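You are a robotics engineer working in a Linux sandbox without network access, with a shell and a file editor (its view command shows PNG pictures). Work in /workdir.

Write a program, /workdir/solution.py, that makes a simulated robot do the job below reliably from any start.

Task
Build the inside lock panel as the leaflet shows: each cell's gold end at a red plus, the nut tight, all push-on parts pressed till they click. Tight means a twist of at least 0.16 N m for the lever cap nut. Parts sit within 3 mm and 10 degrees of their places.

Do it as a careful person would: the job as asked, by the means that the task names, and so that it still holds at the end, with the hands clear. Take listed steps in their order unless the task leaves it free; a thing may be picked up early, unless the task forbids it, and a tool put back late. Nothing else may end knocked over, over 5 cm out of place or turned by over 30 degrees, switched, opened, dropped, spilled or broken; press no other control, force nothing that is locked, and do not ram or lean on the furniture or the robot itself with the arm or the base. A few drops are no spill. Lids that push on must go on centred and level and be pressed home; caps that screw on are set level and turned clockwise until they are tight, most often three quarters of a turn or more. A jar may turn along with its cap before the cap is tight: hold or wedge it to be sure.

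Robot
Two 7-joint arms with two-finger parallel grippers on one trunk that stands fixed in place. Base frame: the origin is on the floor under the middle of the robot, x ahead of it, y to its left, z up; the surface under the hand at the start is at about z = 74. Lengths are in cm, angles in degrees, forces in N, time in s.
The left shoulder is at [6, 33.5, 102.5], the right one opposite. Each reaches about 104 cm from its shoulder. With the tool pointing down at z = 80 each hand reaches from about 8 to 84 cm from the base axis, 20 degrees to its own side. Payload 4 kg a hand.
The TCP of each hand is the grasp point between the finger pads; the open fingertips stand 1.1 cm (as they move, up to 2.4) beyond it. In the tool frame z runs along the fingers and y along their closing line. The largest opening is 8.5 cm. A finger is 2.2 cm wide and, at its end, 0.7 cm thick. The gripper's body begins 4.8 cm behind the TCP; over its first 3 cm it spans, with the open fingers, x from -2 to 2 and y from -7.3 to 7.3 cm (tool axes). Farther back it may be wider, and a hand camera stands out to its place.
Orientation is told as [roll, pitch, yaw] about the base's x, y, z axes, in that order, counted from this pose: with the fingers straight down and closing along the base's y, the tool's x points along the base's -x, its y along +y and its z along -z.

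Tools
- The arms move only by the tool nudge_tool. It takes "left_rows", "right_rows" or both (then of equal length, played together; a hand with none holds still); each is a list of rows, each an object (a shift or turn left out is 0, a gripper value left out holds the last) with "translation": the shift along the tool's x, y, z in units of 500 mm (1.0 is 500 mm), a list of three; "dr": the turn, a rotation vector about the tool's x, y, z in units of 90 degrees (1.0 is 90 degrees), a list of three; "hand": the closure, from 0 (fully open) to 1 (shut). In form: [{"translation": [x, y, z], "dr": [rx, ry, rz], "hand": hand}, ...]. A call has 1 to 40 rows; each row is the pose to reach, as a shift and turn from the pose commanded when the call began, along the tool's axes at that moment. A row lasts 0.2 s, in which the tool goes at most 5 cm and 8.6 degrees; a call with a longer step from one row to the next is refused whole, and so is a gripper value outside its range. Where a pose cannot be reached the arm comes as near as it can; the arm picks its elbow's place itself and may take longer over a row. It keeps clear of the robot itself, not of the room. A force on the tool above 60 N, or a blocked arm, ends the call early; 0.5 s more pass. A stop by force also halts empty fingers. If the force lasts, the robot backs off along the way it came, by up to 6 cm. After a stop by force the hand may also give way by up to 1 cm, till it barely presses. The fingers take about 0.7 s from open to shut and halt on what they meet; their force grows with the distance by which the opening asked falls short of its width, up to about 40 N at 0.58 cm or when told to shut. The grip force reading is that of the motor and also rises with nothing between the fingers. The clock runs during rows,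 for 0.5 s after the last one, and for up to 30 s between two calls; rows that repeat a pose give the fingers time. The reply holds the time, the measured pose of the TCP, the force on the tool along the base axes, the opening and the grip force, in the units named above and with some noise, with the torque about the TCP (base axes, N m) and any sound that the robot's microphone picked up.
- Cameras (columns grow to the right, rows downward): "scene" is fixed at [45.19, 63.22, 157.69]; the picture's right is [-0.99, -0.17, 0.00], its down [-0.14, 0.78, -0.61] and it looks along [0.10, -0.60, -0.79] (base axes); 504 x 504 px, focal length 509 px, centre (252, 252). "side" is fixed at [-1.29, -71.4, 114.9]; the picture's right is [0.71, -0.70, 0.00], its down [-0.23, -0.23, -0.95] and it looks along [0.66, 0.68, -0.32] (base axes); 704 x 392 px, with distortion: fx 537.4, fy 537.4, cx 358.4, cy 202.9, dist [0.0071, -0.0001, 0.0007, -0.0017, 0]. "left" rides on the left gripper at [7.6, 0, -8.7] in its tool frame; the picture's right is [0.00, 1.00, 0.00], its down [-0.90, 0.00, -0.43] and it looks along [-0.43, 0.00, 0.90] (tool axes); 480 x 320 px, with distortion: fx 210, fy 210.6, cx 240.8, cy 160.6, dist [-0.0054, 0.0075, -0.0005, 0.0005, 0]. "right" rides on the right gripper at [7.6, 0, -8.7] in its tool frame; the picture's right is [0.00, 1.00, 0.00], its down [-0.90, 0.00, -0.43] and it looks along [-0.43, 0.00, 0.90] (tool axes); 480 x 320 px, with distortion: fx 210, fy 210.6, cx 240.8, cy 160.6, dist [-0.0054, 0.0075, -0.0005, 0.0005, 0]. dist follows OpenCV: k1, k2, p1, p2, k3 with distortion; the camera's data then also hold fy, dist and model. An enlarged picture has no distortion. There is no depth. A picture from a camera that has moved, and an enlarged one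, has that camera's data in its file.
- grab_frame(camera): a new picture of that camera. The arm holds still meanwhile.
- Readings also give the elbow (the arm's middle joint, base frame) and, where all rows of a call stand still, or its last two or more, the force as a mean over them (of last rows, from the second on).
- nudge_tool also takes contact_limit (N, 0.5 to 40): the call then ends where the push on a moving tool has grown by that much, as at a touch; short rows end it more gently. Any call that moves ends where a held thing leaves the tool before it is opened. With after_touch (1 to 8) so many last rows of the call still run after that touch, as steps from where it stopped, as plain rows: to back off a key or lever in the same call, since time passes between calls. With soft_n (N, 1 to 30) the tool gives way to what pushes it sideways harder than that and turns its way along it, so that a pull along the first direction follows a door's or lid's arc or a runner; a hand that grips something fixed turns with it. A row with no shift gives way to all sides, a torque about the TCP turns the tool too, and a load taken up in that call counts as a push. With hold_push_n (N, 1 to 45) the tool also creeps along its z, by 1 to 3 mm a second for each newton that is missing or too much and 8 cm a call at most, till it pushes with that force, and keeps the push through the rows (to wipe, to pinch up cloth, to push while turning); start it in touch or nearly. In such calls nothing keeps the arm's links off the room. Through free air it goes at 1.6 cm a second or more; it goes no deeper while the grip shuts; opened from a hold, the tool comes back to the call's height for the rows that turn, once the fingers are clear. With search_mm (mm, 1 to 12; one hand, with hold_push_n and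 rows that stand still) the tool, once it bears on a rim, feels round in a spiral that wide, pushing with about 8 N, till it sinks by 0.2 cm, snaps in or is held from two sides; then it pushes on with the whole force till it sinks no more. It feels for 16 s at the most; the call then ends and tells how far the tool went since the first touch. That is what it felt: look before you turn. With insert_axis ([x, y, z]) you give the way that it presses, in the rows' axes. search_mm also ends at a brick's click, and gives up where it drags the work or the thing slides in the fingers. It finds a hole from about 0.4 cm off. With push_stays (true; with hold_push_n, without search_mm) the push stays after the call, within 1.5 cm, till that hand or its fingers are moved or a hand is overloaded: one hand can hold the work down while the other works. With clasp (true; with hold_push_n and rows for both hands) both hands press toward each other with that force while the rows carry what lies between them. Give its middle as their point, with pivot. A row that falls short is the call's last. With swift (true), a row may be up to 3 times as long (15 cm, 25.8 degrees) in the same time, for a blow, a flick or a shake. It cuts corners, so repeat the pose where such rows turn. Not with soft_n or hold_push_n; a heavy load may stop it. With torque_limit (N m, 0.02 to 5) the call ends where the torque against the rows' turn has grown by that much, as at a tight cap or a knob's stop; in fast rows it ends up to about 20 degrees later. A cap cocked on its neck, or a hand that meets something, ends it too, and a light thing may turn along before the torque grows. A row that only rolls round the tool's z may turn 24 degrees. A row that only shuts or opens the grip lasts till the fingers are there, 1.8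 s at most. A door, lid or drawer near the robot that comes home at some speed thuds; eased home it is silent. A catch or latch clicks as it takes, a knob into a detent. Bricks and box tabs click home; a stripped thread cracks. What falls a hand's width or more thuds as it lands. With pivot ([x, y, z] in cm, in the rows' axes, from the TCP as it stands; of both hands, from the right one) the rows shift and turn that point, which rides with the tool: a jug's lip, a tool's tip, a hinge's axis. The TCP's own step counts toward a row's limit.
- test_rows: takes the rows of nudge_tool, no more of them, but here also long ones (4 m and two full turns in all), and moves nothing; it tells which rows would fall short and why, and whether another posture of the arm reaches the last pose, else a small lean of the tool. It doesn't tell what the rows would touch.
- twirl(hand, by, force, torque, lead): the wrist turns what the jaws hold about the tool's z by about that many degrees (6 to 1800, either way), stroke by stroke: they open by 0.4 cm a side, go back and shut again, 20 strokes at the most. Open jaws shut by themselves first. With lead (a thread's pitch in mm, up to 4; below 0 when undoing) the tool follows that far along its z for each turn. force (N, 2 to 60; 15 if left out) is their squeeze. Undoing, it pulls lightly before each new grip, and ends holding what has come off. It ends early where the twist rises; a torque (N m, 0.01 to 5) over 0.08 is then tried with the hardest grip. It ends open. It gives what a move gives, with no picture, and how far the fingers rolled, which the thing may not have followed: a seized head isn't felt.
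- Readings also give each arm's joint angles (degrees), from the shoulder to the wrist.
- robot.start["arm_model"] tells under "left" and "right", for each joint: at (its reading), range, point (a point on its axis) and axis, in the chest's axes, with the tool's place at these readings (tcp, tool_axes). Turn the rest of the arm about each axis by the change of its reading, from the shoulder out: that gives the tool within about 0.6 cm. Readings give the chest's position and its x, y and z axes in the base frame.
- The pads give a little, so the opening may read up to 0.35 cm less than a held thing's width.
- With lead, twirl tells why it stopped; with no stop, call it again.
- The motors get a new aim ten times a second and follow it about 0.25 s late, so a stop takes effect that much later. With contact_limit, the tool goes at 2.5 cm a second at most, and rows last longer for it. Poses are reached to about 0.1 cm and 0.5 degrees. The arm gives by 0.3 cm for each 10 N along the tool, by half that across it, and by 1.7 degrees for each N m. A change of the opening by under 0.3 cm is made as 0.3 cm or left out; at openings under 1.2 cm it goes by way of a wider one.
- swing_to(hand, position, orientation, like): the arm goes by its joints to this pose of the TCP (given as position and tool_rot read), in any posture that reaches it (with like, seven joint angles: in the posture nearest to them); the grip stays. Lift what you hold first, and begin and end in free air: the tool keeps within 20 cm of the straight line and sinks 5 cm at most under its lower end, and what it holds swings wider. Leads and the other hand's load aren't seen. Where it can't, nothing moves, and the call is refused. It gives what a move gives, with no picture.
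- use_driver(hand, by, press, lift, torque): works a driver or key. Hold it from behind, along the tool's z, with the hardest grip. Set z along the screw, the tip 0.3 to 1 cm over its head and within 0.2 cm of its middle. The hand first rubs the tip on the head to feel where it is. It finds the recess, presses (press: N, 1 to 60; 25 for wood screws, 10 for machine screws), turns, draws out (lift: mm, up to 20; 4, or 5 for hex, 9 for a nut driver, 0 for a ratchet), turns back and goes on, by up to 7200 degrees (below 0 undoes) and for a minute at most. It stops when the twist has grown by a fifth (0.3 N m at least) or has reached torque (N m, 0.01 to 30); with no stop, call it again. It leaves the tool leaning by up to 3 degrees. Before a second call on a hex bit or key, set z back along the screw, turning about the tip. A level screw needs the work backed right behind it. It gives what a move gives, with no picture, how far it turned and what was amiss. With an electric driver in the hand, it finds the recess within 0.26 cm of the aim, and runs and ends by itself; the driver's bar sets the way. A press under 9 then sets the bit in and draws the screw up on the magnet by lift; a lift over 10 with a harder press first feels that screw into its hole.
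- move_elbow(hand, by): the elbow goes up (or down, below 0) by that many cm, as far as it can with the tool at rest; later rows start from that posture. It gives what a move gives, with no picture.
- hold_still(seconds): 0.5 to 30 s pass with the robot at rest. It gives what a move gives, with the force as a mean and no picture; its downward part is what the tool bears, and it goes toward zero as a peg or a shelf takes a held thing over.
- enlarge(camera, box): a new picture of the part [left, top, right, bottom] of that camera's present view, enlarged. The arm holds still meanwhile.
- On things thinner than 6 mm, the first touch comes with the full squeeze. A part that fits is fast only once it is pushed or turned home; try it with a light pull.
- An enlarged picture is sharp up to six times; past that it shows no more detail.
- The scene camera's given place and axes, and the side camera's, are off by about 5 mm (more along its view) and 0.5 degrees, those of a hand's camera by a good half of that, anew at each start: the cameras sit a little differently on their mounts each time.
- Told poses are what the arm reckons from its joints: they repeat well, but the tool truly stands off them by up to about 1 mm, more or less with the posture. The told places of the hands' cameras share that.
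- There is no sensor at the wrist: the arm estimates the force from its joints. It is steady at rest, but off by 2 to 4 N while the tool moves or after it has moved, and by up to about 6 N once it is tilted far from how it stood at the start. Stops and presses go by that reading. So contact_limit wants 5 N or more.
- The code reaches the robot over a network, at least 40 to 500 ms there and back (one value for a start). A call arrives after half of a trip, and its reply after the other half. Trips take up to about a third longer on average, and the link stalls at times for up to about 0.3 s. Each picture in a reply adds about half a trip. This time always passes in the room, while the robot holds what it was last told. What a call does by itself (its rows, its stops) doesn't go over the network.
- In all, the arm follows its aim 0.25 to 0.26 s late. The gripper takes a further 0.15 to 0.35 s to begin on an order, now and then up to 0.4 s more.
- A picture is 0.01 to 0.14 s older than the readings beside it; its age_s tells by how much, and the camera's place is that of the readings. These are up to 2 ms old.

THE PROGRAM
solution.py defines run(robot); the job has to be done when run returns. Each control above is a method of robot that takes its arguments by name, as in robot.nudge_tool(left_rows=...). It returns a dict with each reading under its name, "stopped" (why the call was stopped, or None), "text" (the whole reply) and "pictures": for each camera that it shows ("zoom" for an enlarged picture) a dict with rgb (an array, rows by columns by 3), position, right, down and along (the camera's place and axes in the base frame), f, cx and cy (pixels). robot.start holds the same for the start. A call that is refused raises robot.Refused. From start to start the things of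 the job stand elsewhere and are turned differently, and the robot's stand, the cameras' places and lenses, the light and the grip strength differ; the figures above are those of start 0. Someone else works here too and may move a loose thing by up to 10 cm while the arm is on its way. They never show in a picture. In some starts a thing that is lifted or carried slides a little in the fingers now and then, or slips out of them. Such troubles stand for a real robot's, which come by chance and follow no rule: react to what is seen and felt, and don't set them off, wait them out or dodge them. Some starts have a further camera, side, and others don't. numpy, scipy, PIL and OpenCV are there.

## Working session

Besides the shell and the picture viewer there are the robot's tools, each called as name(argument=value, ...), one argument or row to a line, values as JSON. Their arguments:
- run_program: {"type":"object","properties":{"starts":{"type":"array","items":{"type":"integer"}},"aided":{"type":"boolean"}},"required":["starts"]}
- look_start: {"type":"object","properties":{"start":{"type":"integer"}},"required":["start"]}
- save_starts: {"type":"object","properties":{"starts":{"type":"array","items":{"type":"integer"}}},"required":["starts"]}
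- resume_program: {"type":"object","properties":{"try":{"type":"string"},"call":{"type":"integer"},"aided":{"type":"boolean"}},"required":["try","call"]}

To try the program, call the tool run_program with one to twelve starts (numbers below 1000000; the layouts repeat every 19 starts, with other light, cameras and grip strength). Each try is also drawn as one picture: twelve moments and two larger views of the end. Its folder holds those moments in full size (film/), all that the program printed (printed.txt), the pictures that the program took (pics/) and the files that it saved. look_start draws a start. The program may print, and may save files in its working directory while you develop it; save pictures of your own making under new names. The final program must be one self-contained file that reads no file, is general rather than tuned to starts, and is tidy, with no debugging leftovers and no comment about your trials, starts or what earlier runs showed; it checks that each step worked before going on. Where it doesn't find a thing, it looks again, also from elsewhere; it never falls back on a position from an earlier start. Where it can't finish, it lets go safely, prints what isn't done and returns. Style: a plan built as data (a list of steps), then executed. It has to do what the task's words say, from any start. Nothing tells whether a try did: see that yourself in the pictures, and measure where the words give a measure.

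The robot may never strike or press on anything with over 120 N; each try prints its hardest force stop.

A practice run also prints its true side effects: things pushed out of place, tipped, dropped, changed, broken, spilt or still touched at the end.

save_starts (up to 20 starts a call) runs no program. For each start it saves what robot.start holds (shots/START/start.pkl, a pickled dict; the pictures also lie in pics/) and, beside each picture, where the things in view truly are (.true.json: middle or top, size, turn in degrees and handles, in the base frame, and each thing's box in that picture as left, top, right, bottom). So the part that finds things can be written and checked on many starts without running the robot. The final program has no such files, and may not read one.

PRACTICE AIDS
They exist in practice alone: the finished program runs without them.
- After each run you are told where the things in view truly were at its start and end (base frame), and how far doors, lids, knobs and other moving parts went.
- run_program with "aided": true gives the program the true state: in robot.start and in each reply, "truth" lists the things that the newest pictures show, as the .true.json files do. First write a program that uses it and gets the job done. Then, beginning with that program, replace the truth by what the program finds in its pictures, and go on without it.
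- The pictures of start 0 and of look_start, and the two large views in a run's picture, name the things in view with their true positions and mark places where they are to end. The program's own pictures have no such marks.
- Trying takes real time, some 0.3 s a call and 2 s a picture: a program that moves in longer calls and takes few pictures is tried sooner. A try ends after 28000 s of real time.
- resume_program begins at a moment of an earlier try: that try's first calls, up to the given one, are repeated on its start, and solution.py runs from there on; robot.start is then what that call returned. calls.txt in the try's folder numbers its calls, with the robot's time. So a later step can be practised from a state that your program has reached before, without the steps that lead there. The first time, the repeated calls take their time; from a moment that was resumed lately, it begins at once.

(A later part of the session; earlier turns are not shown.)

```bash
cd /workdir && cmp solution.py /tmp/sol_047.py && echo same && wc -l solution.py && ls && ls src
```

```text
same
1752 solution.py
ba0.py
ba1.py
be0.py
c7.py
c8.py
cal.pkl
cal1.py
cal2.py
calv.pkl
cand0.py
ch0.py
chv.py
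col0.py
collect.py
cv149.py
debug.py
dev.py
dims.py
ed.py
ev.pkl
ev0.py
ev1.py
ev2.py
ev_res.pkl
exp.py
exp2.py
exp3.py
exp4.py
fal0.py
fr0.py
harness.py
hv.py
inj.py
ins0.py
la.pkl
la0.py
la1.py
la2.py
la3.py
la4.py
la5.py
la_a.pkl
la_base.pkl
la_new.pkl
la_new.txt
la_old.pkl
la_old.txt
lay0.py
lg.sh
lib0.py
lib1.py
lo.py
lv.pkl
lv0.py
lv1.py
mk.sh
mont.py
n1.py
n2.py
n3.py
n4.py
nc.py
nc2.py
nc3.py
nc4.py
nc5.py
nc6.py
nc7.py
nc8.py
nut0.py
ov.py
pan.json
pan0.py
pan1.py
parts0.py
pics
pol.py
pr.sh
pv.py
py
rec0.py
rp.py
rt0.py
rt1.py
rt2.py
runs
seat0.py
seat1.py
shapes0.py
shots
show_truth.py
sm.py
solution.py
src
src_bak_025
src_bak_031
src_bak_032
src_bak_036
src_bak_037
src_bak_039
src_bak_040
src_bak_041
src_bak_042
src_bak_047
st.py
start0
sv0.py
sw0.py
t_fit.py
tmp_dbg.py
tp.py
tri.py
tri2.py
tv.py
tw.py
var_a.py
var_old.py
view
vw.py
a_geometry.py
b_parts.py
c_fit.py
d_arm.py
e_chart.py
f_route.py
g_work.py
h_plan.py
```

```bash
cd /workdir && cat src/g_work.py
```

```text
# ---------------------------------------------------------------- moving about and finding things

WORK_AREA = shift(54, 0, TABLE_HEIGHT)  # The middle of what both hands reach; the panel is looked for round it.


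def yaws_from(first):
    return sorted(range(0, 360, 30), key=lambda yaw: abs(wrap(yaw - first)))


class Bench:
    """The arms, and what they have seen of the table."""

    def __init__(self, robot):
        self.link = Link(robot)
        self.arms = [Arm(self.link, "right"), Arm(self.link, "left")]
        self.panel = self.shell = WORK_AREA
        self.table = Table(WORK_AREA)
        self.polarity, self.aim, self.noted = [], None, None

    def travel(self, arm, goal):
        """Go to the goal by the lowest way that clears everything, with the other arm out of the way."""
        self.aim = arm, goal
        for other in self.arms:
            if other is not arm and distance(other.pose, other.rest) > 2:
                self.cross(other, other.rest)
        self.cross(arm, goal)

    def cross(self, arm, goal):
        points = hand_points(arm.opening)
        if arm.load:
            points = np.vstack([points, apply(arm.load.pose, lattice(*arm.load.kind.shape.box, 2))])
        for height in self.table.level + np.arange(6, 40, 2):
            start, end = arm.raised(arm.pose, height), arm.raised(goal, height)
            if self.table.clears(points, arm.arc(start, end)):
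                break
        stopped = distance(arm.pose, start) > 0.1 and arm.move(start, 2.5)
        stopped = stopped or arm.swing(end)
        stopped = stopped or distance(end, goal) > 0.1 and arm.move(goal, 2.0, contact_limit=12)
        if stopped:
            raise Trouble(f"the {arm.name} hand was stopped on its way: {stopped}")

    def nearer_arm(self, point):
        return self.arms[bool(point[1] > self.panel[1, 3])]

    def hover(self, arm, target, span, yaws=None, lean=(0.0, 0.0, 0.0)):
        """Bring the arm's camera `span` from the target; False if no pose for that is free and within reach."""
        for T in arm.viewpoints(target, span, yaws or yaws_from(arm.yaw), lean):
            if self.table.clears(hand_points(arm.opening), [T]):
                self.travel(arm, T)
                return True
        return False

    def read_polarity(self, panel, view):
        """On which side of each slot its red plus is."""
        chart = Chart(panel @ shift(y=np.mean(SLOTS), z=SIGN_Z - CHART_HEIGHT), (3, 5), 12)
        chart.add(view)
        _, _, sizes, middles = cv2.connectedComponentsWithStats((likeness("red", chart.colour) > 0.5).astype(np.uint8))
        signs = [(row, col) for (col, row), size in zip(middles[1:], sizes[1:, 4]) if size > 0.2 * chart.scale ** 2]
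        return [1 if col > chart.half[0] else -1 for _, col in sorted(signs, reverse=True)]

    def find_panel(self):
        """Find the board, and by the plus signs which end has the cell bay."""
        chart = Chart(WORK_AREA, (32, 40), 4)
        for arm in self.arms:
            for y in (-18, 2):
                if self.hover(arm, apply(WORK_AREA, (0, arm.side * y, 0)), 44, [arm.side * 90]):
                    chart.add(arm.picture([30, 0, 450, 280]))
            _, board = chart.best_match(BOARD, chart.slant < np.inf)
            for panel in sorted(BOARD.twins(board), key=lambda T: -T[1, 1]):
                self.table = Table(panel)
                bay = apply(panel, (0, BAY, 3))
                if self.hover(arm, bay, 24, [arm.side * yaw for yaw in (90, 75, 105)]):
                    polarity = self.read_polarity(panel, arm.look(bay, 7))
                    if len(polarity) == len(SLOTS):
                        self.panel, self.polarity = panel, polarity
                        return
        raise Trouble("the panel was not found")

    def calibrate(self, arm):
        """Look at the panel from several sides; gives its pose as this arm has it, and sets the camera's mount."""
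        for y in (9, 7.5, 10.5):
            views = []
            for end, yaw, lean in ((-1, 90, 0), (1, 90, 22), (1, 180, 0), (-1, 180, -22), (-1, 270, 0), (1, 270, 22)):
                target = apply(self.panel, (0, end * y, 3))
                yaws = [arm.side * (yaw + k) for k in (0, -15, 15)]
                if self.hover(arm, target, 24, yaws, np.cross(Z, arm.outward(target)) * lean * arm.side):
                    views.append(arm.look(apply(self.panel, rectangle(4, 7, 3, y=end * y)), 0.2))
            if len(views) >= 4:
                panel, mount, shares = calibrate(panel_shape(self.polarity), self.panel, views)
                if sorted(shares)[1] > 0.55:
                    arm.mount = mount
                    return panel
        raise Trouble(f"the {arm.name} camera did not see the panel well enough")

    def draw_in(self, view):
        view.blockers += self.table.blockers
        self.table.add(view, fresh=True)

    def survey(self, arm):
        """Chart this arm's half of the table."""
        for x, y in ((-11, 50), (-11, 30), (-11, 10), (11, 10), (11, 30), (11, 50)):
            if self.hover(arm, apply(self.table.frame, (x, arm.side * y, 0)), 38, [arm.side * 90]):
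                self.draw_in(arm.picture([100, 0, 380, 187]))

    def prepare(self):
        right, left = self.arms
        for arm in self.arms:
            arm.move(arm.raised(arm.pose, TABLE_HEIGHT + 30))
        self.find_panel()
        self.panel = self.shell = self.calibrate(right)
        self.table = Table(self.panel)
        self.survey(right)
        left.offset = (self.panel - self.calibrate(left))[:3, 3]
        self.survey(left)
        self.table.find_borders()

    def look_round(self, point):
        """Chart anew what lies round this point."""
        spot = np.array([point[0], point[1], self.table.level])
        for arm in sorted(self.arms, key=lambda arm: arm is not self.nearer_arm(spot)):
            if self.hover(arm, spot, 34):
                self.draw_in(arm.look(spot, 16))
                return

    def close_look(self, arm, spot, part):
        view = arm.look(spot, part.shape.size / 2 + 3.5)
        view.blockers += self.table.blockers
        return view

    def step_aside(self, arm, spot, way):
        """Move the hand for a second view of the spot, along this way if that does; tells whether it has."""
        asides = [shift(*step) @ arm.pose for step in (9 * way, -9 * way, 8 * X, -8 * X, 8 * Y, -8 * Y)]
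        asides = [P for P in asides if arm.ease(P) > 0 and self.table.clears(hand_points(arm.opening), [P])]
        asides.sort(key=lambda P: hidden(spot + circle(1.0, 0.0), apply(P, EYE), self.table.blockers).sum())
        return bool(asides) and not arm.move(asides[0])

    def examine(self, kinds, spot):
        """Which of these kinds lies at the spot and in what pose, from two close views; None if none does."""
        arm = self.nearer_arm(spot)
        looked_before = self.table.at(self.table.hope, spot) < 1
        if not self.hover(arm, spot, 24, yaws_from(arm.yaw + 100 * looked_before)):
            return None
        views = [self.close_look(arm, spot, kinds[0])]
        self.table.add(views[0], fresh=True)
        found = [(kind, T) for kind in kinds for T, share in [recognise(kind, views[0], spot)]
                 if share >= kind.sure and self.table.bears(kind.shape, T)]
        if not found:
            return None
        kind, T = found[0]
        middle = apply(T, kind.shape.middle)
        if self.step_aside(arm, middle, turn(Z, heading(T[:3, 0]) + 90)[:3, 0]):
            views.append(self.close_look(arm, middle, kinds[0]))
            found = [(kind, P) for kind, T in found
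                     for P, share in [triangulate(kind, T, views)] if share > 0.8 * kind.sure]
        return likeliest(found, views, kinds[0])

    def overview(self, arm):
        """A chart of the top of the panel, which this arm always takes from the same place."""
        chart = Overview(self.panel)
        if self.hover(arm, apply(self.panel, 3.5 * Z), 30, (180, 165, 195, 0)):
            chart.add(arm.look(apply(self.panel, rectangle(6, 19, 3.5))))
        return chart

    def note_panel(self, arm):
        self.noted = arm, self.overview(arm)

    def study(self, part, arm, spot, eye, yaws=None):
        """How and where a part lies that may lean on something and was seen at a spot from an eye; else None."""
        if not self.hover(arm, spot, 22, yaws):
            return None
        views = [self.close_look(arm, spot, part)]
        if not self.step_aside(arm, spot, turn(Z, 45)[:3, 0]):
            return None
        views.append(self.close_look(arm, spot, part))
        found = [(kind, *locate(kind, spot, eye, views, self.table)) for kind in [part] + part.fallen]
        return likeliest([(kind, T) for kind, T, share in found if share > 0.4], views, part)

    def find_on_panel(self, part):
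        """Look for the part at the place where the panel has changed since it was last noted."""
        arm, earlier = self.noted
        spot = self.overview(arm).newcomer(earlier, part.shape.size)
        return None if spot is None else self.study(part, arm, spot, apply(arm.pose, EYE), (180, 165, 195, 0))

    def find_askew(self, part):
        """Look for the part at the place where something has newly turned up on the table."""
        spot = self.table.largest_patch(self.table.new_things(), part.shape.size)
        return None if spot is None else self.study(part, self.nearer_arm(spot), spot + 1.3 * Z, spot + 30 * Z)

    def scan(self, part):
        """How and where a part lies, by close looks at the likeliest few places of the table; None if at none of them.

        Where a thing has newly turned up, it may have fallen over.
        """
        table = self.table
        for _ in range(4):
            news = table.news()
            matches = [(*table.best_match(part, table.hope * (0.6 + news)), part)]
            if news.max() > 0.5:
                matches += [(*table.best_match(kind, table.hope * 1.6 * news), kind) for kind in part.fallen]
            _, T, kind = max(matches, key=lambda match: match[0])
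            spot = np.array([*apply(T, kind.shape.middle)[:2], table.level])
            found = self.examine([part] + part.fallen if table.at(news, spot) > 0.5 else [part], spot)
            table.hope[table.near(spot, 1.8)] *= 0.5 if found else 0.2
            if found:
                table.others &= ~table.footprint(found[0].shape, found[1], 1.0)
                return found
            self.look_round(spot)
        return None

    def find_on_table(self, part):
        found = self.scan(part)
        if not found:
            for arm in self.arms:
                self.survey(arm)
        return found or self.scan(part)


# ---------------------------------------------------------------- handling parts

NUT_TORQUE = 0.3


class Builder(Bench):
    def __init__(self, robot):
        super().__init__(robot)
        self.fitted, self.busy, self.off_table, self.misses = [], None, False, 0

    def confirm(self, arm, kind, T):
        """The pose of the part under the hand, which must still be there."""
        T, share = measure(kind, T, arm.look(apply(T, kind.shape.corners), 1.2))
        if share < (0.55 if self.table.on_panel(kind, T) else 0.75) * kind.sure:
            raise Trouble(f"the {kind.name} is not where it was seen")
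        return T

    def grasp(self, arm, hold, kind, T):
        arm.grip(hold.opening)
        self.travel(arm, shift(z=7) @ T @ hold.tool)
        T = self.confirm(arm, kind, T)
        arm.settle(shift(z=LOOSE_HEIGHT) @ T @ hold.tool)
        arm.move(T @ hold.tool, 0.4, contact_limit=7)
        T = self.confirm(arm, kind, T)
        if distance(arm.pose, T @ hold.tool) > (0.35 if hold.fits else 0.6):
            raise Trouble(f"the fingers did not get round the {kind.name}")
        arm.grip(0)
        if arm.opening < 0.3 or abs(arm.opening - hold.width) > (hold.width if hold.rough else 0.25):
            raise Trouble(f"the fingers did not close on the {kind.name}")
        seen, meant = inverse(arm.pose) @ T, inverse(hold.tool)
        x, _, z = apply(seen, kind.shape.middle) - apply(meant, kind.shape.middle)
        arm.load = Load(kind, hold, shift(x, 0, z) @ meant)
        self.off_table, self.misses = True, 0
        self.table.erase(kind, T)

    def feel_load(self, arm):
        if abs(arm.opening - arm.load.hold.width) > 0.3:
            raise Trouble(f"the {arm.load.kind.name} has slipped from the fingers")

    def inspect(self, arm):
        """Measure how the part sits in the fingers."""
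        self.feel_load(arm)
        load = arm.load
        kind, T = load.kind, arm.pose @ load.pose
        view = arm.look(apply(T, kind.shape.corners), 0.8)
        pads = arm.pose @ shift(z=tip_length(arm.opening) - 0.4)
        seeds = search(kind.shape, [T], view, 0.5, pads[:3, :2].T)
        T = refine(kind.shape, T, [view], (0.3, 0.3, 0.05, 0.5, 2, 3 if kind.period else 0), pads, seeds)
        if agreement(kind.shape, T, [view]) < 0.7 * kind.sure:
            raise Trouble(f"the {kind.name} has shifted in the fingers")
        load.pose = inverse(arm.pose) @ T

    def release(self, arm, room):
        arm.grip(arm.load.hold.width + room)
        arm.load = None

    def set_down(self, arm, T):
        """Leave the part in this pose on the table."""
        self.travel(arm, shift(z=3) @ T @ inverse(arm.load.pose))
        self.inspect(arm)
        goal = T @ inverse(arm.load.pose)
        arm.settle(shift(z=0.8) @ goal)
        arm.move(shift(z=-0.05) @ goal, 0.12, contact_limit=6)
        self.release(arm, 1.1)
        self.off_table = False
        arm.move(shift(z=5) @ arm.pose, 1.0)

    def align(self, arm, step):
        """Measure the shell by the marks round a seat, as it has some play on its board."""
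        marks = panel_shape(self.polarity).marks + [BAY_LEDGE]
        marks += [apply(done.seat, mark) for done in self.fitted for mark in done.kind.shape.marks]
        x, y, _ = step.seat[:3, 3]
        view = arm.look(apply(self.shell, rectangle(3, 9.5, 3.5, x, y)), 0.3)
        view.blockers += [(self.shell @ done.seat, *np.subtract(done.kind.shape.box, 0.05 * Z)) for done in self.fitted]
        view.blockers.append((arm.pose @ arm.load.pose, *np.add(step.kind.shape.box, [[-0.1], [0.1]])))
        self.shell = refine(Shape(marks=marks), self.shell, [view], (0.1, 0.1, 0, 0, 0, 0.15), self.shell @ shift(x, y))

    def insert(self, arm, step):
        """Lower the part onto its seat."""
        self.travel(arm, shift(z=step.clear + 2.5) @ self.panel @ step.seat @ inverse(arm.load.pose))
        for attempt in range(3):
            self.inspect(arm)
            self.align(arm, step)
            goal = self.shell @ step.seat @ inverse(arm.load.pose)
            arm.move(shift(z=step.clear) @ goal, 0.8, contact_limit=8)
            if arm.pose[2, 3] - goal[2, 3] < step.clear + 0.3:
                arm.settle(shift(z=step.clear) @ goal)
                arm.move(shift(z=step.rides - 0.1) @ goal, 0.15, contact_limit=6)
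            if arm.pose[2, 3] - goal[2, 3] > step.rides + 0.25 or (step.finish == "screw" and attempt):
                arm.push(10, search_mm=3)
            self.feel_load(arm)
            on = arm.pose[2, 3] - goal[2, 3] < step.rides + 0.25 or self.link.clicked
            if on and step.finish != "screw":
                return
            if on:
                arm.push(5)
                arm.move(about((arm.pose @ arm.load.pose)[:3, 3], turn(Z, -50)) @ arm.pose)
            if self.holds_fast(arm):
                return
            arm.move(shift(z=goal[2, 3] + step.clear + 2.5 - arm.pose[2, 3]) @ arm.pose, 0.8)
        raise Trouble(f"the {step.kind.name} does not go onto its seat")

    def holds_fast(self, arm):
        """Whether the held part stays on its seat against a light pull. If not, it is left just off the seat."""
        low = arm.pose[2, 3]
        for _ in range(14):
            arm.move(shift(z=0.15) @ arm.pose)
            if arm.reading("force")[2] < -5:
                arm.push(3)
                return True
            if arm.pose[2, 3] - low > 0.6:
                break
        return False

    def touch(self, arm, step):
        """Set the shut fingertips on the part; gives the pose that they have when it is home."""
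        top = apply(self.shell @ step.seat, (0, 0, step.kind.shape.box[1][2]))
        home = tool_pose(top + tip_length(0) * Z, arm.yaw)
        arm.move(shift(z=step.rides + 1.2) @ home, 0.8)
        arm.grip(0)
        arm.settle(shift(z=step.rides + 0.8) @ home)
        arm.move(shift(z=-0.4) @ home, 0.15, contact_limit=6)
        return home

    def press(self, arm, step):
        """Press the part home with the fingertips, harder step by step."""
        home = self.touch(arm, step)
        for _ in range(20):
            arm.move(shift(z=-0.17) @ arm.pose, 0.1)
            force, height = arm.reading("force")[2], arm.pose[2, 3] - home[2, 3]
            if force > (18 if self.link.clicked else 28 if step.finish == "push" and height < 0.1 else 49):
                break
        arm.move(shift(z=5) @ arm.pose, 1.0)
        if abs(height) > 0.25 or (step.finish == "click" and not self.link.clicked):
            raise Trouble(f"the {step.kind.name} did not go home")

    def screw(self, arm, step):
        """Turn the nut on till a second try at the full twist hardly moves it, and feel that it is down."""
        self.release(arm, step.room)
        middle = apply(self.shell @ step.seat, (0, 0, 0.55 + tip_length(NUT.grip[0])))
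        for _ in range(7):
            arm.move(tool_pose(middle, arm.yaw), 0.2, contact_limit=8)
            reply = self.link.call("twirl", hand=arm.name, by=900, force=20, lead=1.0, torque=NUT_TORQUE)
            tight = "torque asked" in (reply["stopped"] or "") and abs(reply["fingers rolled"]) < 25
            if tight or arm.opening < NUT.grip[0] - 0.5:
                break
        home = self.touch(arm, step)
        height = arm.pose[2, 3] - home[2, 3]
        arm.move(shift(z=4) @ arm.pose, 1.0)
        if not tight or abs(height) > 0.3:
            raise Trouble("the nut did not come tight")

    def on_seat(self, step, kind, T):
        """Whether a thing is this step's part, lying the right way round on its seat."""
        seat = self.shell @ step.seat
        x, y, z = (T - seat)[:3, 3]
        lined_up = any(angle(P[:3, 0], seat[:3, 0]) < 25 for P in kind.twins(T))
        return kind is step.kind and lined_up and np.hypot(x, y) < 0.7 and abs(z) < 1.5

    def fetch(self, step, kind, T, failed):
        """Get the part into a hand that can fit it, standing it up first if it has fallen over; gives that arm."""
        for _ in range(10):
            arm, hold, T, goal, last = Route(self.table, self.arms, kind, T, failed).first_leg(self.panel @ step.seat)
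            self.busy = arm
            self.grasp(arm, hold, kind, T)
            if self.on_seat(step, kind, T) and self.holds_fast(arm):
                arm.load.fast = True
                return arm
            arm.move(shift(z=3) @ arm.pose, 1.0)
            if hold.rough:
                raise Trouble(f"the {kind.name} lay awkwardly, and is put down elsewhere")
            self.inspect(arm)
            if last and kind is step.kind:
                return arm
            self.set_down(arm, goal)
            T = goal
            if last:
                self.recover(failed)
                self.table.hope[self.table.near(goal[:3, 3], 0.6 * kind.shape.size + 1)] = 3
                kind, T = self.find(step.kind)
                if kind is not step.kind and T[:2, 2] @ goal[:2, 2] < -0.5:  # Its two ends look much alike.
                    T = about(apply(T, kind.shape.middle), turn(Z, 180)) @ T
        raise Trouble(f"no way was found to take the {step.kind.name} to its seat")

    def finish(self, arm, step):
        if step.finish == "screw":
            return self.screw(arm, step)
        if step.finish != "push":
            arm.push(12 if step.finish == "click" else 8)
        self.release(arm, step.room)
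        if step.finish == "lay":
            arm.move(shift(z=5) @ arm.pose, 1.0)
        else:
            self.press(arm, step)

    def let_go(self, arm, failed):
        """Put down what the hand still holds, and lift it clear; gives the place that it was at."""
        if arm.load:
            arm.grip(0)
        if arm.load and arm.opening > 0.3 and not arm.load.fast:
            kind, hold = arm.load.kind, arm.load.hold
            goal = Route(self.table, [arm], kind, arm.pose @ arm.load.pose, failed).way_down(arm, hold) @ hold.tool
            self.travel(arm, shift(z=4) @ goal)
            arm.move(shift(z=-0.1) @ goal, 0.2, contact_limit=6)
            self.off_table = False
        arm.load = None
        arm.grip(min(arm.opening + 1.0, FULL_OPENING))
        place = arm.pose[:3, 3]
        arm.move(arm.raised(arm.pose, place[2] + 5), 1.0)
        return place

    def recover(self, failed):
        """Free the hand that was at work, and look at the place where it left the part."""
        if self.busy:
            place = self.let_go(self.busy, failed)
            self.busy = None
            self.look_round(place)

    def attempt(self, step, kind, T, failed):
        """Fit the part from where it lies. A cell that has fallen into its slot is too low to grip, and is pressed."""
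        if kind is CELL and self.on_seat(step, kind, T):
            poses = [(arm, self.shell @ step.seat @ hold.tool)
                     for arm in self.arms for hold in holds_of(kind) if hold.fits]
            arm, pose = max(poses, key=lambda option: option[0].ease(option[1]))
            self.travel(arm, shift(z=5) @ pose)
            return self.press(arm, step)
        arm = self.fetch(step, kind, T, failed)
        if not arm.load.fast:
            self.link.clicked = False
            self.insert(arm, step)
        self.finish(arm, step)

    def find(self, part):
        """How and where a part lies. One that has left the hand unseen may be on the panel.

        The table comes first, so that the work is left alone where possible, though one cell there could pass for
        another. While the part keeps eluding the fingers, the ways of looking take turns at being first.
        """
        ways = [self.find_on_table] + [self.find_on_panel] * self.off_table + [self.find_askew]
        first = max(self.misses - 1, 0) // 2 % len(ways)
        for way in [self.find_on_panel] * (self.off_table and part is CELL) + ways[first:] + ways[:first]:
            found = way(part)
            if found:
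                return found
        raise Trouble(f"the {part.name} was not found")

    def fit(self, step):
        """Carry out one step of the plan, and after a mishap look for the part and try again."""
        failed, self.off_table, self.misses = [], False, 0
        self.table.take_stock()
        self.note_panel(self.aim[0])
        for _ in range(12):
            try:
                self.recover(failed)
                self.attempt(step, *self.find(step.kind), failed)
                self.fitted.append(step)
                self.table.enter(step.kind.shape, self.shell @ step.seat)
                self.busy = None
                return
            except Trouble as trouble:
                print(f"Trouble: {trouble}.")
                failed.append(self.aim)
                self.misses += 1
        raise Trouble(f"the {step.kind.name} could not be fitted")

    def withdraw(self):
        """Put down whatever is still held, and take both hands away."""
        for arm in sorted(self.arms, key=lambda arm: arm is not self.busy):
            for _ in range(3):
                try:
                    if arm is self.busy:
                        self.let_go(arm, [self.aim])
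                    self.cross(arm, arm.rest)
                    break
                except Trouble as trouble:
                    print(f"Trouble in taking the {arm.name} hand away: {trouble}.")
```

```bash
cd /workdir && cat src/c_fit.py
```

```text
# ---------------------------------------------------------------- fitting shapes to pictures

def hidden(points, eye, blockers):
    """Which points these boxes (pose, low, high) hide from the eye."""
    hides = np.zeros(np.shape(points)[:-1], bool)
    for T, low, high in blockers:
        start = apply(inverse(T), eye)
        ray = apply(inverse(T), points) - start
        ray[np.abs(ray) < 1e-9] = 1e-9
        a, b = (np.asarray(low) - start) / ray, (np.asarray(high) - start) / ray
        enter, leave = np.minimum(a, b).max(-1), np.maximum(a, b).min(-1)
        hides |= (enter <= leave) & (enter <= 1.0) & (leave >= 0.0)
    return hides


class View:
    """An undistorted picture with its camera, and the boxes that hide things in it."""

    def __init__(self, picture, mount, blockers=(), offset=0.0):
        axes = np.stack([picture["right"], picture["down"], picture["along"]], 1)
        self.told = shift(*np.add(picture["position"], offset))
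        self.told[:3, :3] = Rotation.from_matrix(axes).as_matrix()
        self.pose = self.told @ mount
        self.f = picture["f"]
        self.centre = np.array([picture["cx"], picture["cy"]]) - 0.5
        self.rgb = np.ascontiguousarray(picture["rgb"]).astype(np.float32)
        self.soft = cv2.GaussianBlur(self.rgb, (0, 0), 0.9)
        self.blockers = list(blockers)

    @cached_property
    def table_colour(self):
        """The colour of the light blue table top in this picture."""
        pixels = self.rgb[::4, ::4].reshape(-1, 3) + 1.0
        red, green, blue = np.log(pixels).T
        plain = (green > np.log(50)) & (blue - green < 0.4) & (blue - green > -0.1) & (green - red < 0.55)
        if plain.sum() < 50:
            return np.median(pixels, axis=0)
        blueness = (blue - red)[plain]
        return np.median(pixels[plain][blueness > np.percentile(blueness, 88) - 0.12], axis=0)

    @property
    def eye(self):
        return self.pose[:3, 3]

    def project(self, points, pose=None):
        local = apply(inverse(self.pose if pose is None else pose), points)
        return self.centre + self.f * local[..., :2] / np.maximum(local[..., 2:], 1e-3)

    def scale(self, point):
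        """Pixels for each cm at this point."""
        return self.f / max(apply(inverse(self.pose), point)[2], 1e-3)

    def colours(self, uv):
        uv = np.asarray(uv, np.float32)
        return cv2.remap(self.soft, uv[..., 0], uv[..., 1], cv2.INTER_LINEAR, borderMode=cv2.BORDER_REPLICATE)

    def shows(self, points, border=3):
        uv = self.project(points)
        inside = np.all((uv >= border) & (uv < np.array(self.rgb.shape[1::-1]) - border - 1), axis=-1)
        return inside & ~hidden(points, self.eye, self.blockers)


def along_loop(loop, step):
    """Evenly spaced points on a closed polygon, and its direction at them."""
    edges = np.roll(loop, -1, 0) - loop
    lengths = np.linalg.norm(edges, axis=1) + 1e-9
    ends = np.cumsum(lengths)
    n = max(8, int(ends[-1] / step))
    s = (np.arange(n) + 0.5) * ends[-1] / n
    i = np.searchsorted(ends, s)
    directions = edges[i] / lengths[i, None]
    return loop[i] + directions * (s - ends[i] + lengths[i])[:, None], directions


def edges_of(shape, T, view):
    """The shape's visible edge points: in its own frame, in the picture, and their normals there."""
    step = 5.0 / view.scale(T[:3, 3])
    eye = apply(inverse(T), view.eye)
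    hulls, samples = [], []
    for solid in shape.solids:
        uv = view.project(apply(T, solid)).astype(np.float32)
        order = cv2.convexHull(uv, returnPoints=False).ravel()
        hulls.append(uv[order])
        samples.append(along_loop(solid[order], step))
    for i, (points, directions) in enumerate(samples):
        uv = view.project(apply(T, points))
        outer = np.ones(len(points), bool)
        for hull in hulls[:i] + hulls[i + 1:]:
            side = np.roll(hull, -1, 0) - hull
            to = uv[:, None] - hull
            outer &= np.any(side[:, 0] * to[..., 1] - side[:, 1] * to[..., 0] < 0, axis=1)
        samples[i] = points[outer], directions[outer]
    for mark in shape.marks:
        if angle(np.cross(mark, np.roll(mark, -1, 0)).sum(0), eye - mark[0]) < 80:
            samples.append(along_loop(mark, step))
    points = np.vstack([np.zeros((0, 3))] + [p for p, _ in samples])
    directions = np.vstack([np.zeros((0, 3))] + [d for _, d in samples])
    seen = view.shows(apply(T, points))
    points, directions = points[seen], directions[seen]
    uv = view.project(apply(T, points))
    tangent = view.project(apply(T, points + 0.01 * directions)) - uv
    tangent /= np.linalg.norm(tangent, axis=1, keepdims=True) + 1e-12
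    return points, uv, tangent[:, ::-1] * (1, -1)


def match_edges(shape, T, view, reach):
    """For each edge point, the picture's best edge within `reach` pixels along the normal."""
    points, uv, normals = edges_of(shape, T, view)
    if not len(points):
        return points, uv, normals, np.zeros(0), np.zeros(0)
    s = np.arange(-reach - 1.5, reach + 1.6, 0.5)
    profile = view.colours(uv[:, None] + s[:, None] * normals[:, None])
    slope = np.linalg.norm(profile[:, 4:] - profile[:, :-4], axis=2) / 2
    s = s[2:-2]
    peak = (slope[:, 1:-1] >= slope[:, :-2]) & (slope[:, 1:-1] > slope[:, 2:])
    worth = peak * np.sqrt(slope[:, 1:-1]) * np.exp(-0.5 * (s[1:-1] / (0.8 * reach)) ** 2)
    i, rows = worth.argmax(1) + 1, np.arange(len(points))
    before, top, after = slope[rows, i - 1], slope[rows, i], slope[rows, i + 1]
    offset = s[i] + 0.25 * np.clip((before - after) / np.minimum(before - 2 * top + after, -1e-6), -1, 1)
    weight = peak[rows, i - 1] * np.clip((top - 2.5) / 8.0, 0.0, 1.0)
    return points, uv + offset[:, None] * normals, normals, weight, offset


def confirmed(shape, T, views):
    """For each visible edge point of the shape, whether its picture has an edge there."""
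    good = []
    for view in views:
        *_, weight, offset = match_edges(shape, T, view, 3.0)
        good.append((weight > 0.2) & (np.abs(offset) < max(1.2, 0.03 * view.scale(T[:3, 3]))))
    return np.concatenate(good)


def agreement(shape, T, views):
    good = confirmed(shape, T, views)
    return float(good.sum() / max(len(good), 25))


def adjust(shape, views, arrange, spread, seeds=None):
    """The values v, each near 0 within its spread, for which the poses arrange(v, view) fit the pictures best."""
    spread = np.asarray(spread, float)
    free, v = np.flatnonzero(spread), np.zeros(len(spread))
    for round_, reach in enumerate((6, 6, 4, 3, 2.5, 2.5)):
        normal_matrix = np.diag(1.0 / spread[free] ** 2)
        gradient = -v[free] / spread[free] ** 2
        for i, view in enumerate(views):
            now = arrange(v, view)
            near = seeds[i] if seeds and round_ == 0 else now
            points, found, normals, weight, offset = match_edges(shape, near, view, reach)
            base = view.project(apply(now, points))
            moved = [view.project(apply(arrange(v + 0.01 * np.eye(len(v))[k], view), points)) for k in free]
            J = np.stack([((m - base) * normals).sum(1) / 0.01 for m in moved], 1)
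            weight = weight / (1.0 + (offset / (0.45 * reach)) ** 2) ** 2 / 4.0
            normal_matrix += J.T @ (J * weight[:, None])
            gradient += J.T @ (weight * ((found - base) * normals).sum(1))
        v[free] += np.linalg.solve(normal_matrix, gradient)
    return v


def refine(shape, T, views, spread, frame=None, seeds=None):
    """Fit the pose to the pictures' edges. `spread` is the doubt in the six freedoms of `frame`."""
    frame = shift(*T[:3, 3]) if frame is None else frame
    local = inverse(frame) @ T
    return frame @ twist(adjust(shape, views, lambda v, _: frame @ twist(v) @ local, spread, seeds)) @ local


def calibrate(shape, T, views):
    """From views of a fixed thing: its pose, how the camera sits off its told place, and how well each view agrees.

    A single view may mislead, so every three views make a proposal, and the one that most views confirm is refined.
    """
    def arrange(v, view):
        return view.pose @ inverse(view.told @ twist(v[6:])) @ T @ twist(v[:6])

    def fit(seeded):
        some, seeds = zip(*seeded)
        return adjust(shape, some, arrange, (1, 1, 1, 0.1, 0.1, 2) + (0.4,) * 6, seeds)

    def shares(v):
        return [agreement(shape, arrange(v, view), [view]) for view in views]

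    guesses = [shift(z=z) @ about(T[:3, 3], turn(Z, yaw)) @ T for z in (-0.8, 0, 0.8) for yaw in (-2, 0, 2)]
    seeded = [(view, search(shape, guesses, view, 1.5)[0]) for view in views]
    v = max(map(fit, itertools.combinations(seeded, 3)), key=lambda v: sum(shares(v)))
    v = fit((view, arrange(v, view)) for view in views)
    return T @ twist(v[:6]), twist(v[6:]), shares(v)


def edge_maps(view, shrink):
    """Edge strength for twelve directions, in a shrunken picture."""
    small = cv2.resize(view.soft, None, fx=1 / shrink, fy=1 / shrink, interpolation=cv2.INTER_AREA)
    gx, gy = cv2.Sobel(small, -1, 1, 0) / 8, cv2.Sobel(small, -1, 0, 1) / 8
    size = np.sqrt((gx ** 2 + gy ** 2).sum(2)) + 1e-6
    maps = []
    for a in (np.arange(12) * np.pi / 12).tolist():
        across = np.linalg.norm(gx * math.cos(a) + gy * math.sin(a), axis=2)
        maps.append((across / size) ** 6 * size / (size + 10.0))
    return np.array(maps)


def direction_bins(normals):
    return np.round(np.arctan2(normals[:, 1], normals[:, 0]) * 12 / np.pi).astype(int) % 12


def slid_sum(maps, uv, reach):
    """The sum of each map at its spot, for all shifts of the spots by up to reach = (columns, rows)."""
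    size = 2 * np.asarray(reach) + 1
    total = np.zeros(size[::-1], np.float32)
    for values, corner in zip(maps, np.round(uv).astype(int) - reach):
        low, high = np.maximum(corner, 0), np.minimum(corner + size, values.shape[::-1])
        if np.all(high > low):
            (a, b), (c, d) = low - corner, high - corner
            total[b:d, a:c] += values[low[1]:high[1], low[0]:high[0]]
    return total


def search(shape, guesses, view, span, axes=(X, Y)):
    """Slide each guess by up to `span` along two axes; the poses, best first."""
    maps = edge_maps(view, 2)
    r = int(np.ceil(span * view.scale(guesses[0][:3, 3]) / 2))
    results = []
    for T in guesses:
        points, uv, normals = edges_of(shape, T, view)
        if len(points) < 8:
            results.append((0.0, T))
            continue
        score = slid_sum([maps[b] for b in direction_bins(normals)], uv / 2 - 0.25, (r, r))
        row, col = np.unravel_index(score.argmax(), score.shape)
        middle = apply(T, points.mean(0))
        J = np.stack([view.project(middle + a * 0.1) - view.project(middle) for a in axes], 1) / 0.1
        step = np.linalg.solve(J, 2 * np.array([col - r, row - r])) @ np.array(axes)
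        results.append((score.max() / (len(points) + 20), shift(*step) @ T))
    return [T for _, T in sorted(results, key=lambda result: -result[0])]
```

```bash
cd /workdir && cat cv149.py && cat dev.py && cat ins0.py && ls runs | sed 's/_start.*//' | sort | uniq -c | tail -20
```

```text
from dev import *
import json
np.set_printoptions(precision=2,suppress=True)
def V(run,n,mount=np.eye(4),w=5.8):
    j=json.load(open(f'runs/{run}/pics/{n:03d}_zoom.json')); j['rgb']=cv2.imread(f'runs/{run}/pics/{n:03d}_zoom.png')[...,::-1]
    v=View(j,mount); v.tool=v.told@inverse(CAMERA); v.blockers=[(v.tool,*b) for b in finger_boxes(w)]; return v
run='047_start149'
ns=sorted(int(os.path.basename(f).split('_')[0]) for f in glob.glob(f'runs/{run}/pics/*_zoom.png'))
pan=shift(54,-5,74); cal=[n for n in ns if 8<n<24]; print(cal)
pan,mount,sh=calibrate(panel_shape([-1,1,-1,1]),pan,[V(run,n,w=8.5) for n in cal[-7:-1]]); print(pan[:3,3],np.round(sh,2),mount[:3,3],rotvec(mount))
ribs=Shape(marks=COVER.shape.marks); h=holds_of(COVER)[0]; ims=[]
for seq in ((437,442,457,475),(514,518)):
  load=inverse(h.tool)
  for n in seq:
    v=V(run,n,mount); pads=v.tool@shift(z=tip_length(5.8)-0.4); T=v.tool@load
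    seeds=search(COVER.shape,[T],v,0.5,pads[:3,:2].T); T=refine(COVER.shape,T,[v],(0.3,0.3,0.05,0.5,2,3),pads,seeds); load=inverse(v.tool)@T
    D=load@h.tool; best=None
    for pitch in (-6,-3,0,3,6):
        R=pads@turn(Y,pitch)@inverse(pads)@v.tool@inverse(h.tool); R=search(ribs,[R],v,0.6,pads[:3,:2].T)[0]
        for _ in range(2): R=refine(ribs,R,[v],(0.5,0.5,0.1,0.5,6,3),pads)
        a=agreement(ribs,R,[v])
        if best is None or a>best[0]: best=(a,R)
    E=inverse(v.tool)@best[1]@h.tool
    print(n,'as program',round(agreement(COVER.shape,T,[v]),2),D[:3,3],rotvec(D),'| ribs',round(best[0],2),E[:3,3],rotvec(E))
    ims.append(label(draw(v,COVER.shape,T),n))
grid(ims,3,sc=0.8)
import pickle,glob,os,time,sys
for _f in sorted(glob.glob('/workdir/src/[a-z]_*.py')): exec(compile(open(_f).read(),_f,'exec'))
def mkview(d,mount=np.eye(4)):
    t=d['told']; pic=dict(position=t[:3,3],right=t[:3,0],down=t[:3,1],along=t[:3,2],f=d['f'],cx=d['centre'][0]+.5,cy=d['centre'][1]+.5,rgb=d['rgb'])
    v=View(pic,mount,[(d['tool'],*b) for b in finger_boxes(d['opening'])]); v.d=d; return v
def load(p): return pickle.load(open(p,'rb'))
def grid(ims,cols,out='view/m.png',sc=1.0):
    h=max(m.shape[0] for m in ims); w=max(m.shape[1] for m in ims); rows=(len(ims)+cols-1)//cols
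    W=np.zeros((rows*h,cols*w,3),np.uint8)
    for i,m in enumerate(ims): W[(i//cols)*h:(i//cols)*h+m.shape[0],(i%cols)*w:(i%cols)*w+m.shape[1]]=m if m.ndim==3 else m[...,None]
    cv2.imwrite(out,cv2.resize(W,None,fx=sc,fy=sc,interpolation=cv2.INTER_AREA) if sc!=1 else W)
def bgr(v): return np.ascontiguousarray(v.rgb.astype(np.uint8)[:,:,::-1])
def label(im,t): cv2.putText(im,str(t),(3,14),0,0.5,(0,255,255),1,cv2.LINE_AA); return im
def draw(view,shape,T,im=None):
    im=bgr(view) if im is None else im
    p,f,n,w,o=match_edges(shape,T,view,3.0); uv=view.project(apply(T,p))
    for q,ww,oo in zip(uv,w,o): cv2.circle(im,tuple(np.round(q*8).astype(int)),7,(0,255,0) if ww>.2 and abs(oo)<1.5 else (0,0,255),-1,cv2.LINE_AA,3)
    return im
exec(open('dev.py').read())
np.set_printoptions(precision=2,suppress=True,linewidth=200)
K={k.name:k for k in list(globals().values()) if isinstance(k,Kind)}
def v6(T): return np.r_[T[:3,3],rotvec(T)]
from collections import defaultdict
res=defaultdict(list)
for run in sorted(glob.glob('runs/01[89]_*')):
    d=load(run+'/data.pkl'); prev=None
    for v in d['views']:
        if v['tag']=='confirm': prev=None
        if v['tag']!='inspect' or 'P' not in v: continue
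        k=K[v['kind']]; w=mkview(v,v['mount']); pads=v['tool']@shift(z=tip_length(v['opening'])-.4)
        sp=(.3,.3,.3,.5,4,3 if k.period else 0)
        if prev is None:
            F=refine(k.shape,v['P'],[w],sp,pads); prev=inverse(pads)@F; first=v6(inverse(pads)@F@inverse(v['P'])@pads); continue
        T=pads@prev; mid=apply(T,k.shape.middle)
        guesses=[about(mid,turn(pads[:3,1],a))@shift(*dz*pads[:3,2])@T for dz in(0,-.3,.3) for a in (0,)]
        seeds=search(k.shape,guesses,w,0.9,pads[:3,:2].T)
        F=refine(k.shape,T,[w],sp,pads,seeds[:1]); dv=v6(inverse(pads)@F@inverse(T)@pads)
        res[k.name].append((dv,agreement(k.shape,F,[w]),run[5:],v['n'],first)); prev=inverse(pads)@F
for k,r in res.items():
    A=np.array([x[0] for x in r]); print(k,len(r),'mad',np.median(np.abs(A),0),'first',np.median([x[4] for x in r],0),np.std([x[4] for x in r],0)[2].round(2))
    for dv,ag,run,n,_ in r:
        if np.abs(dv[:3]).max()>0.1 or abs(dv[4])>1.5: print('     ',run,n,dv,round(ag,2))
      4 028
      4 029
     10 030
     10 031
      4 032
      4 033
      6 034
      6 035
      4 036
     10 037
      2 038
      3 039
      2 040
      4 041
     10 042
     12 043
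      4 044
      3 045
      3 046
     10 047
```

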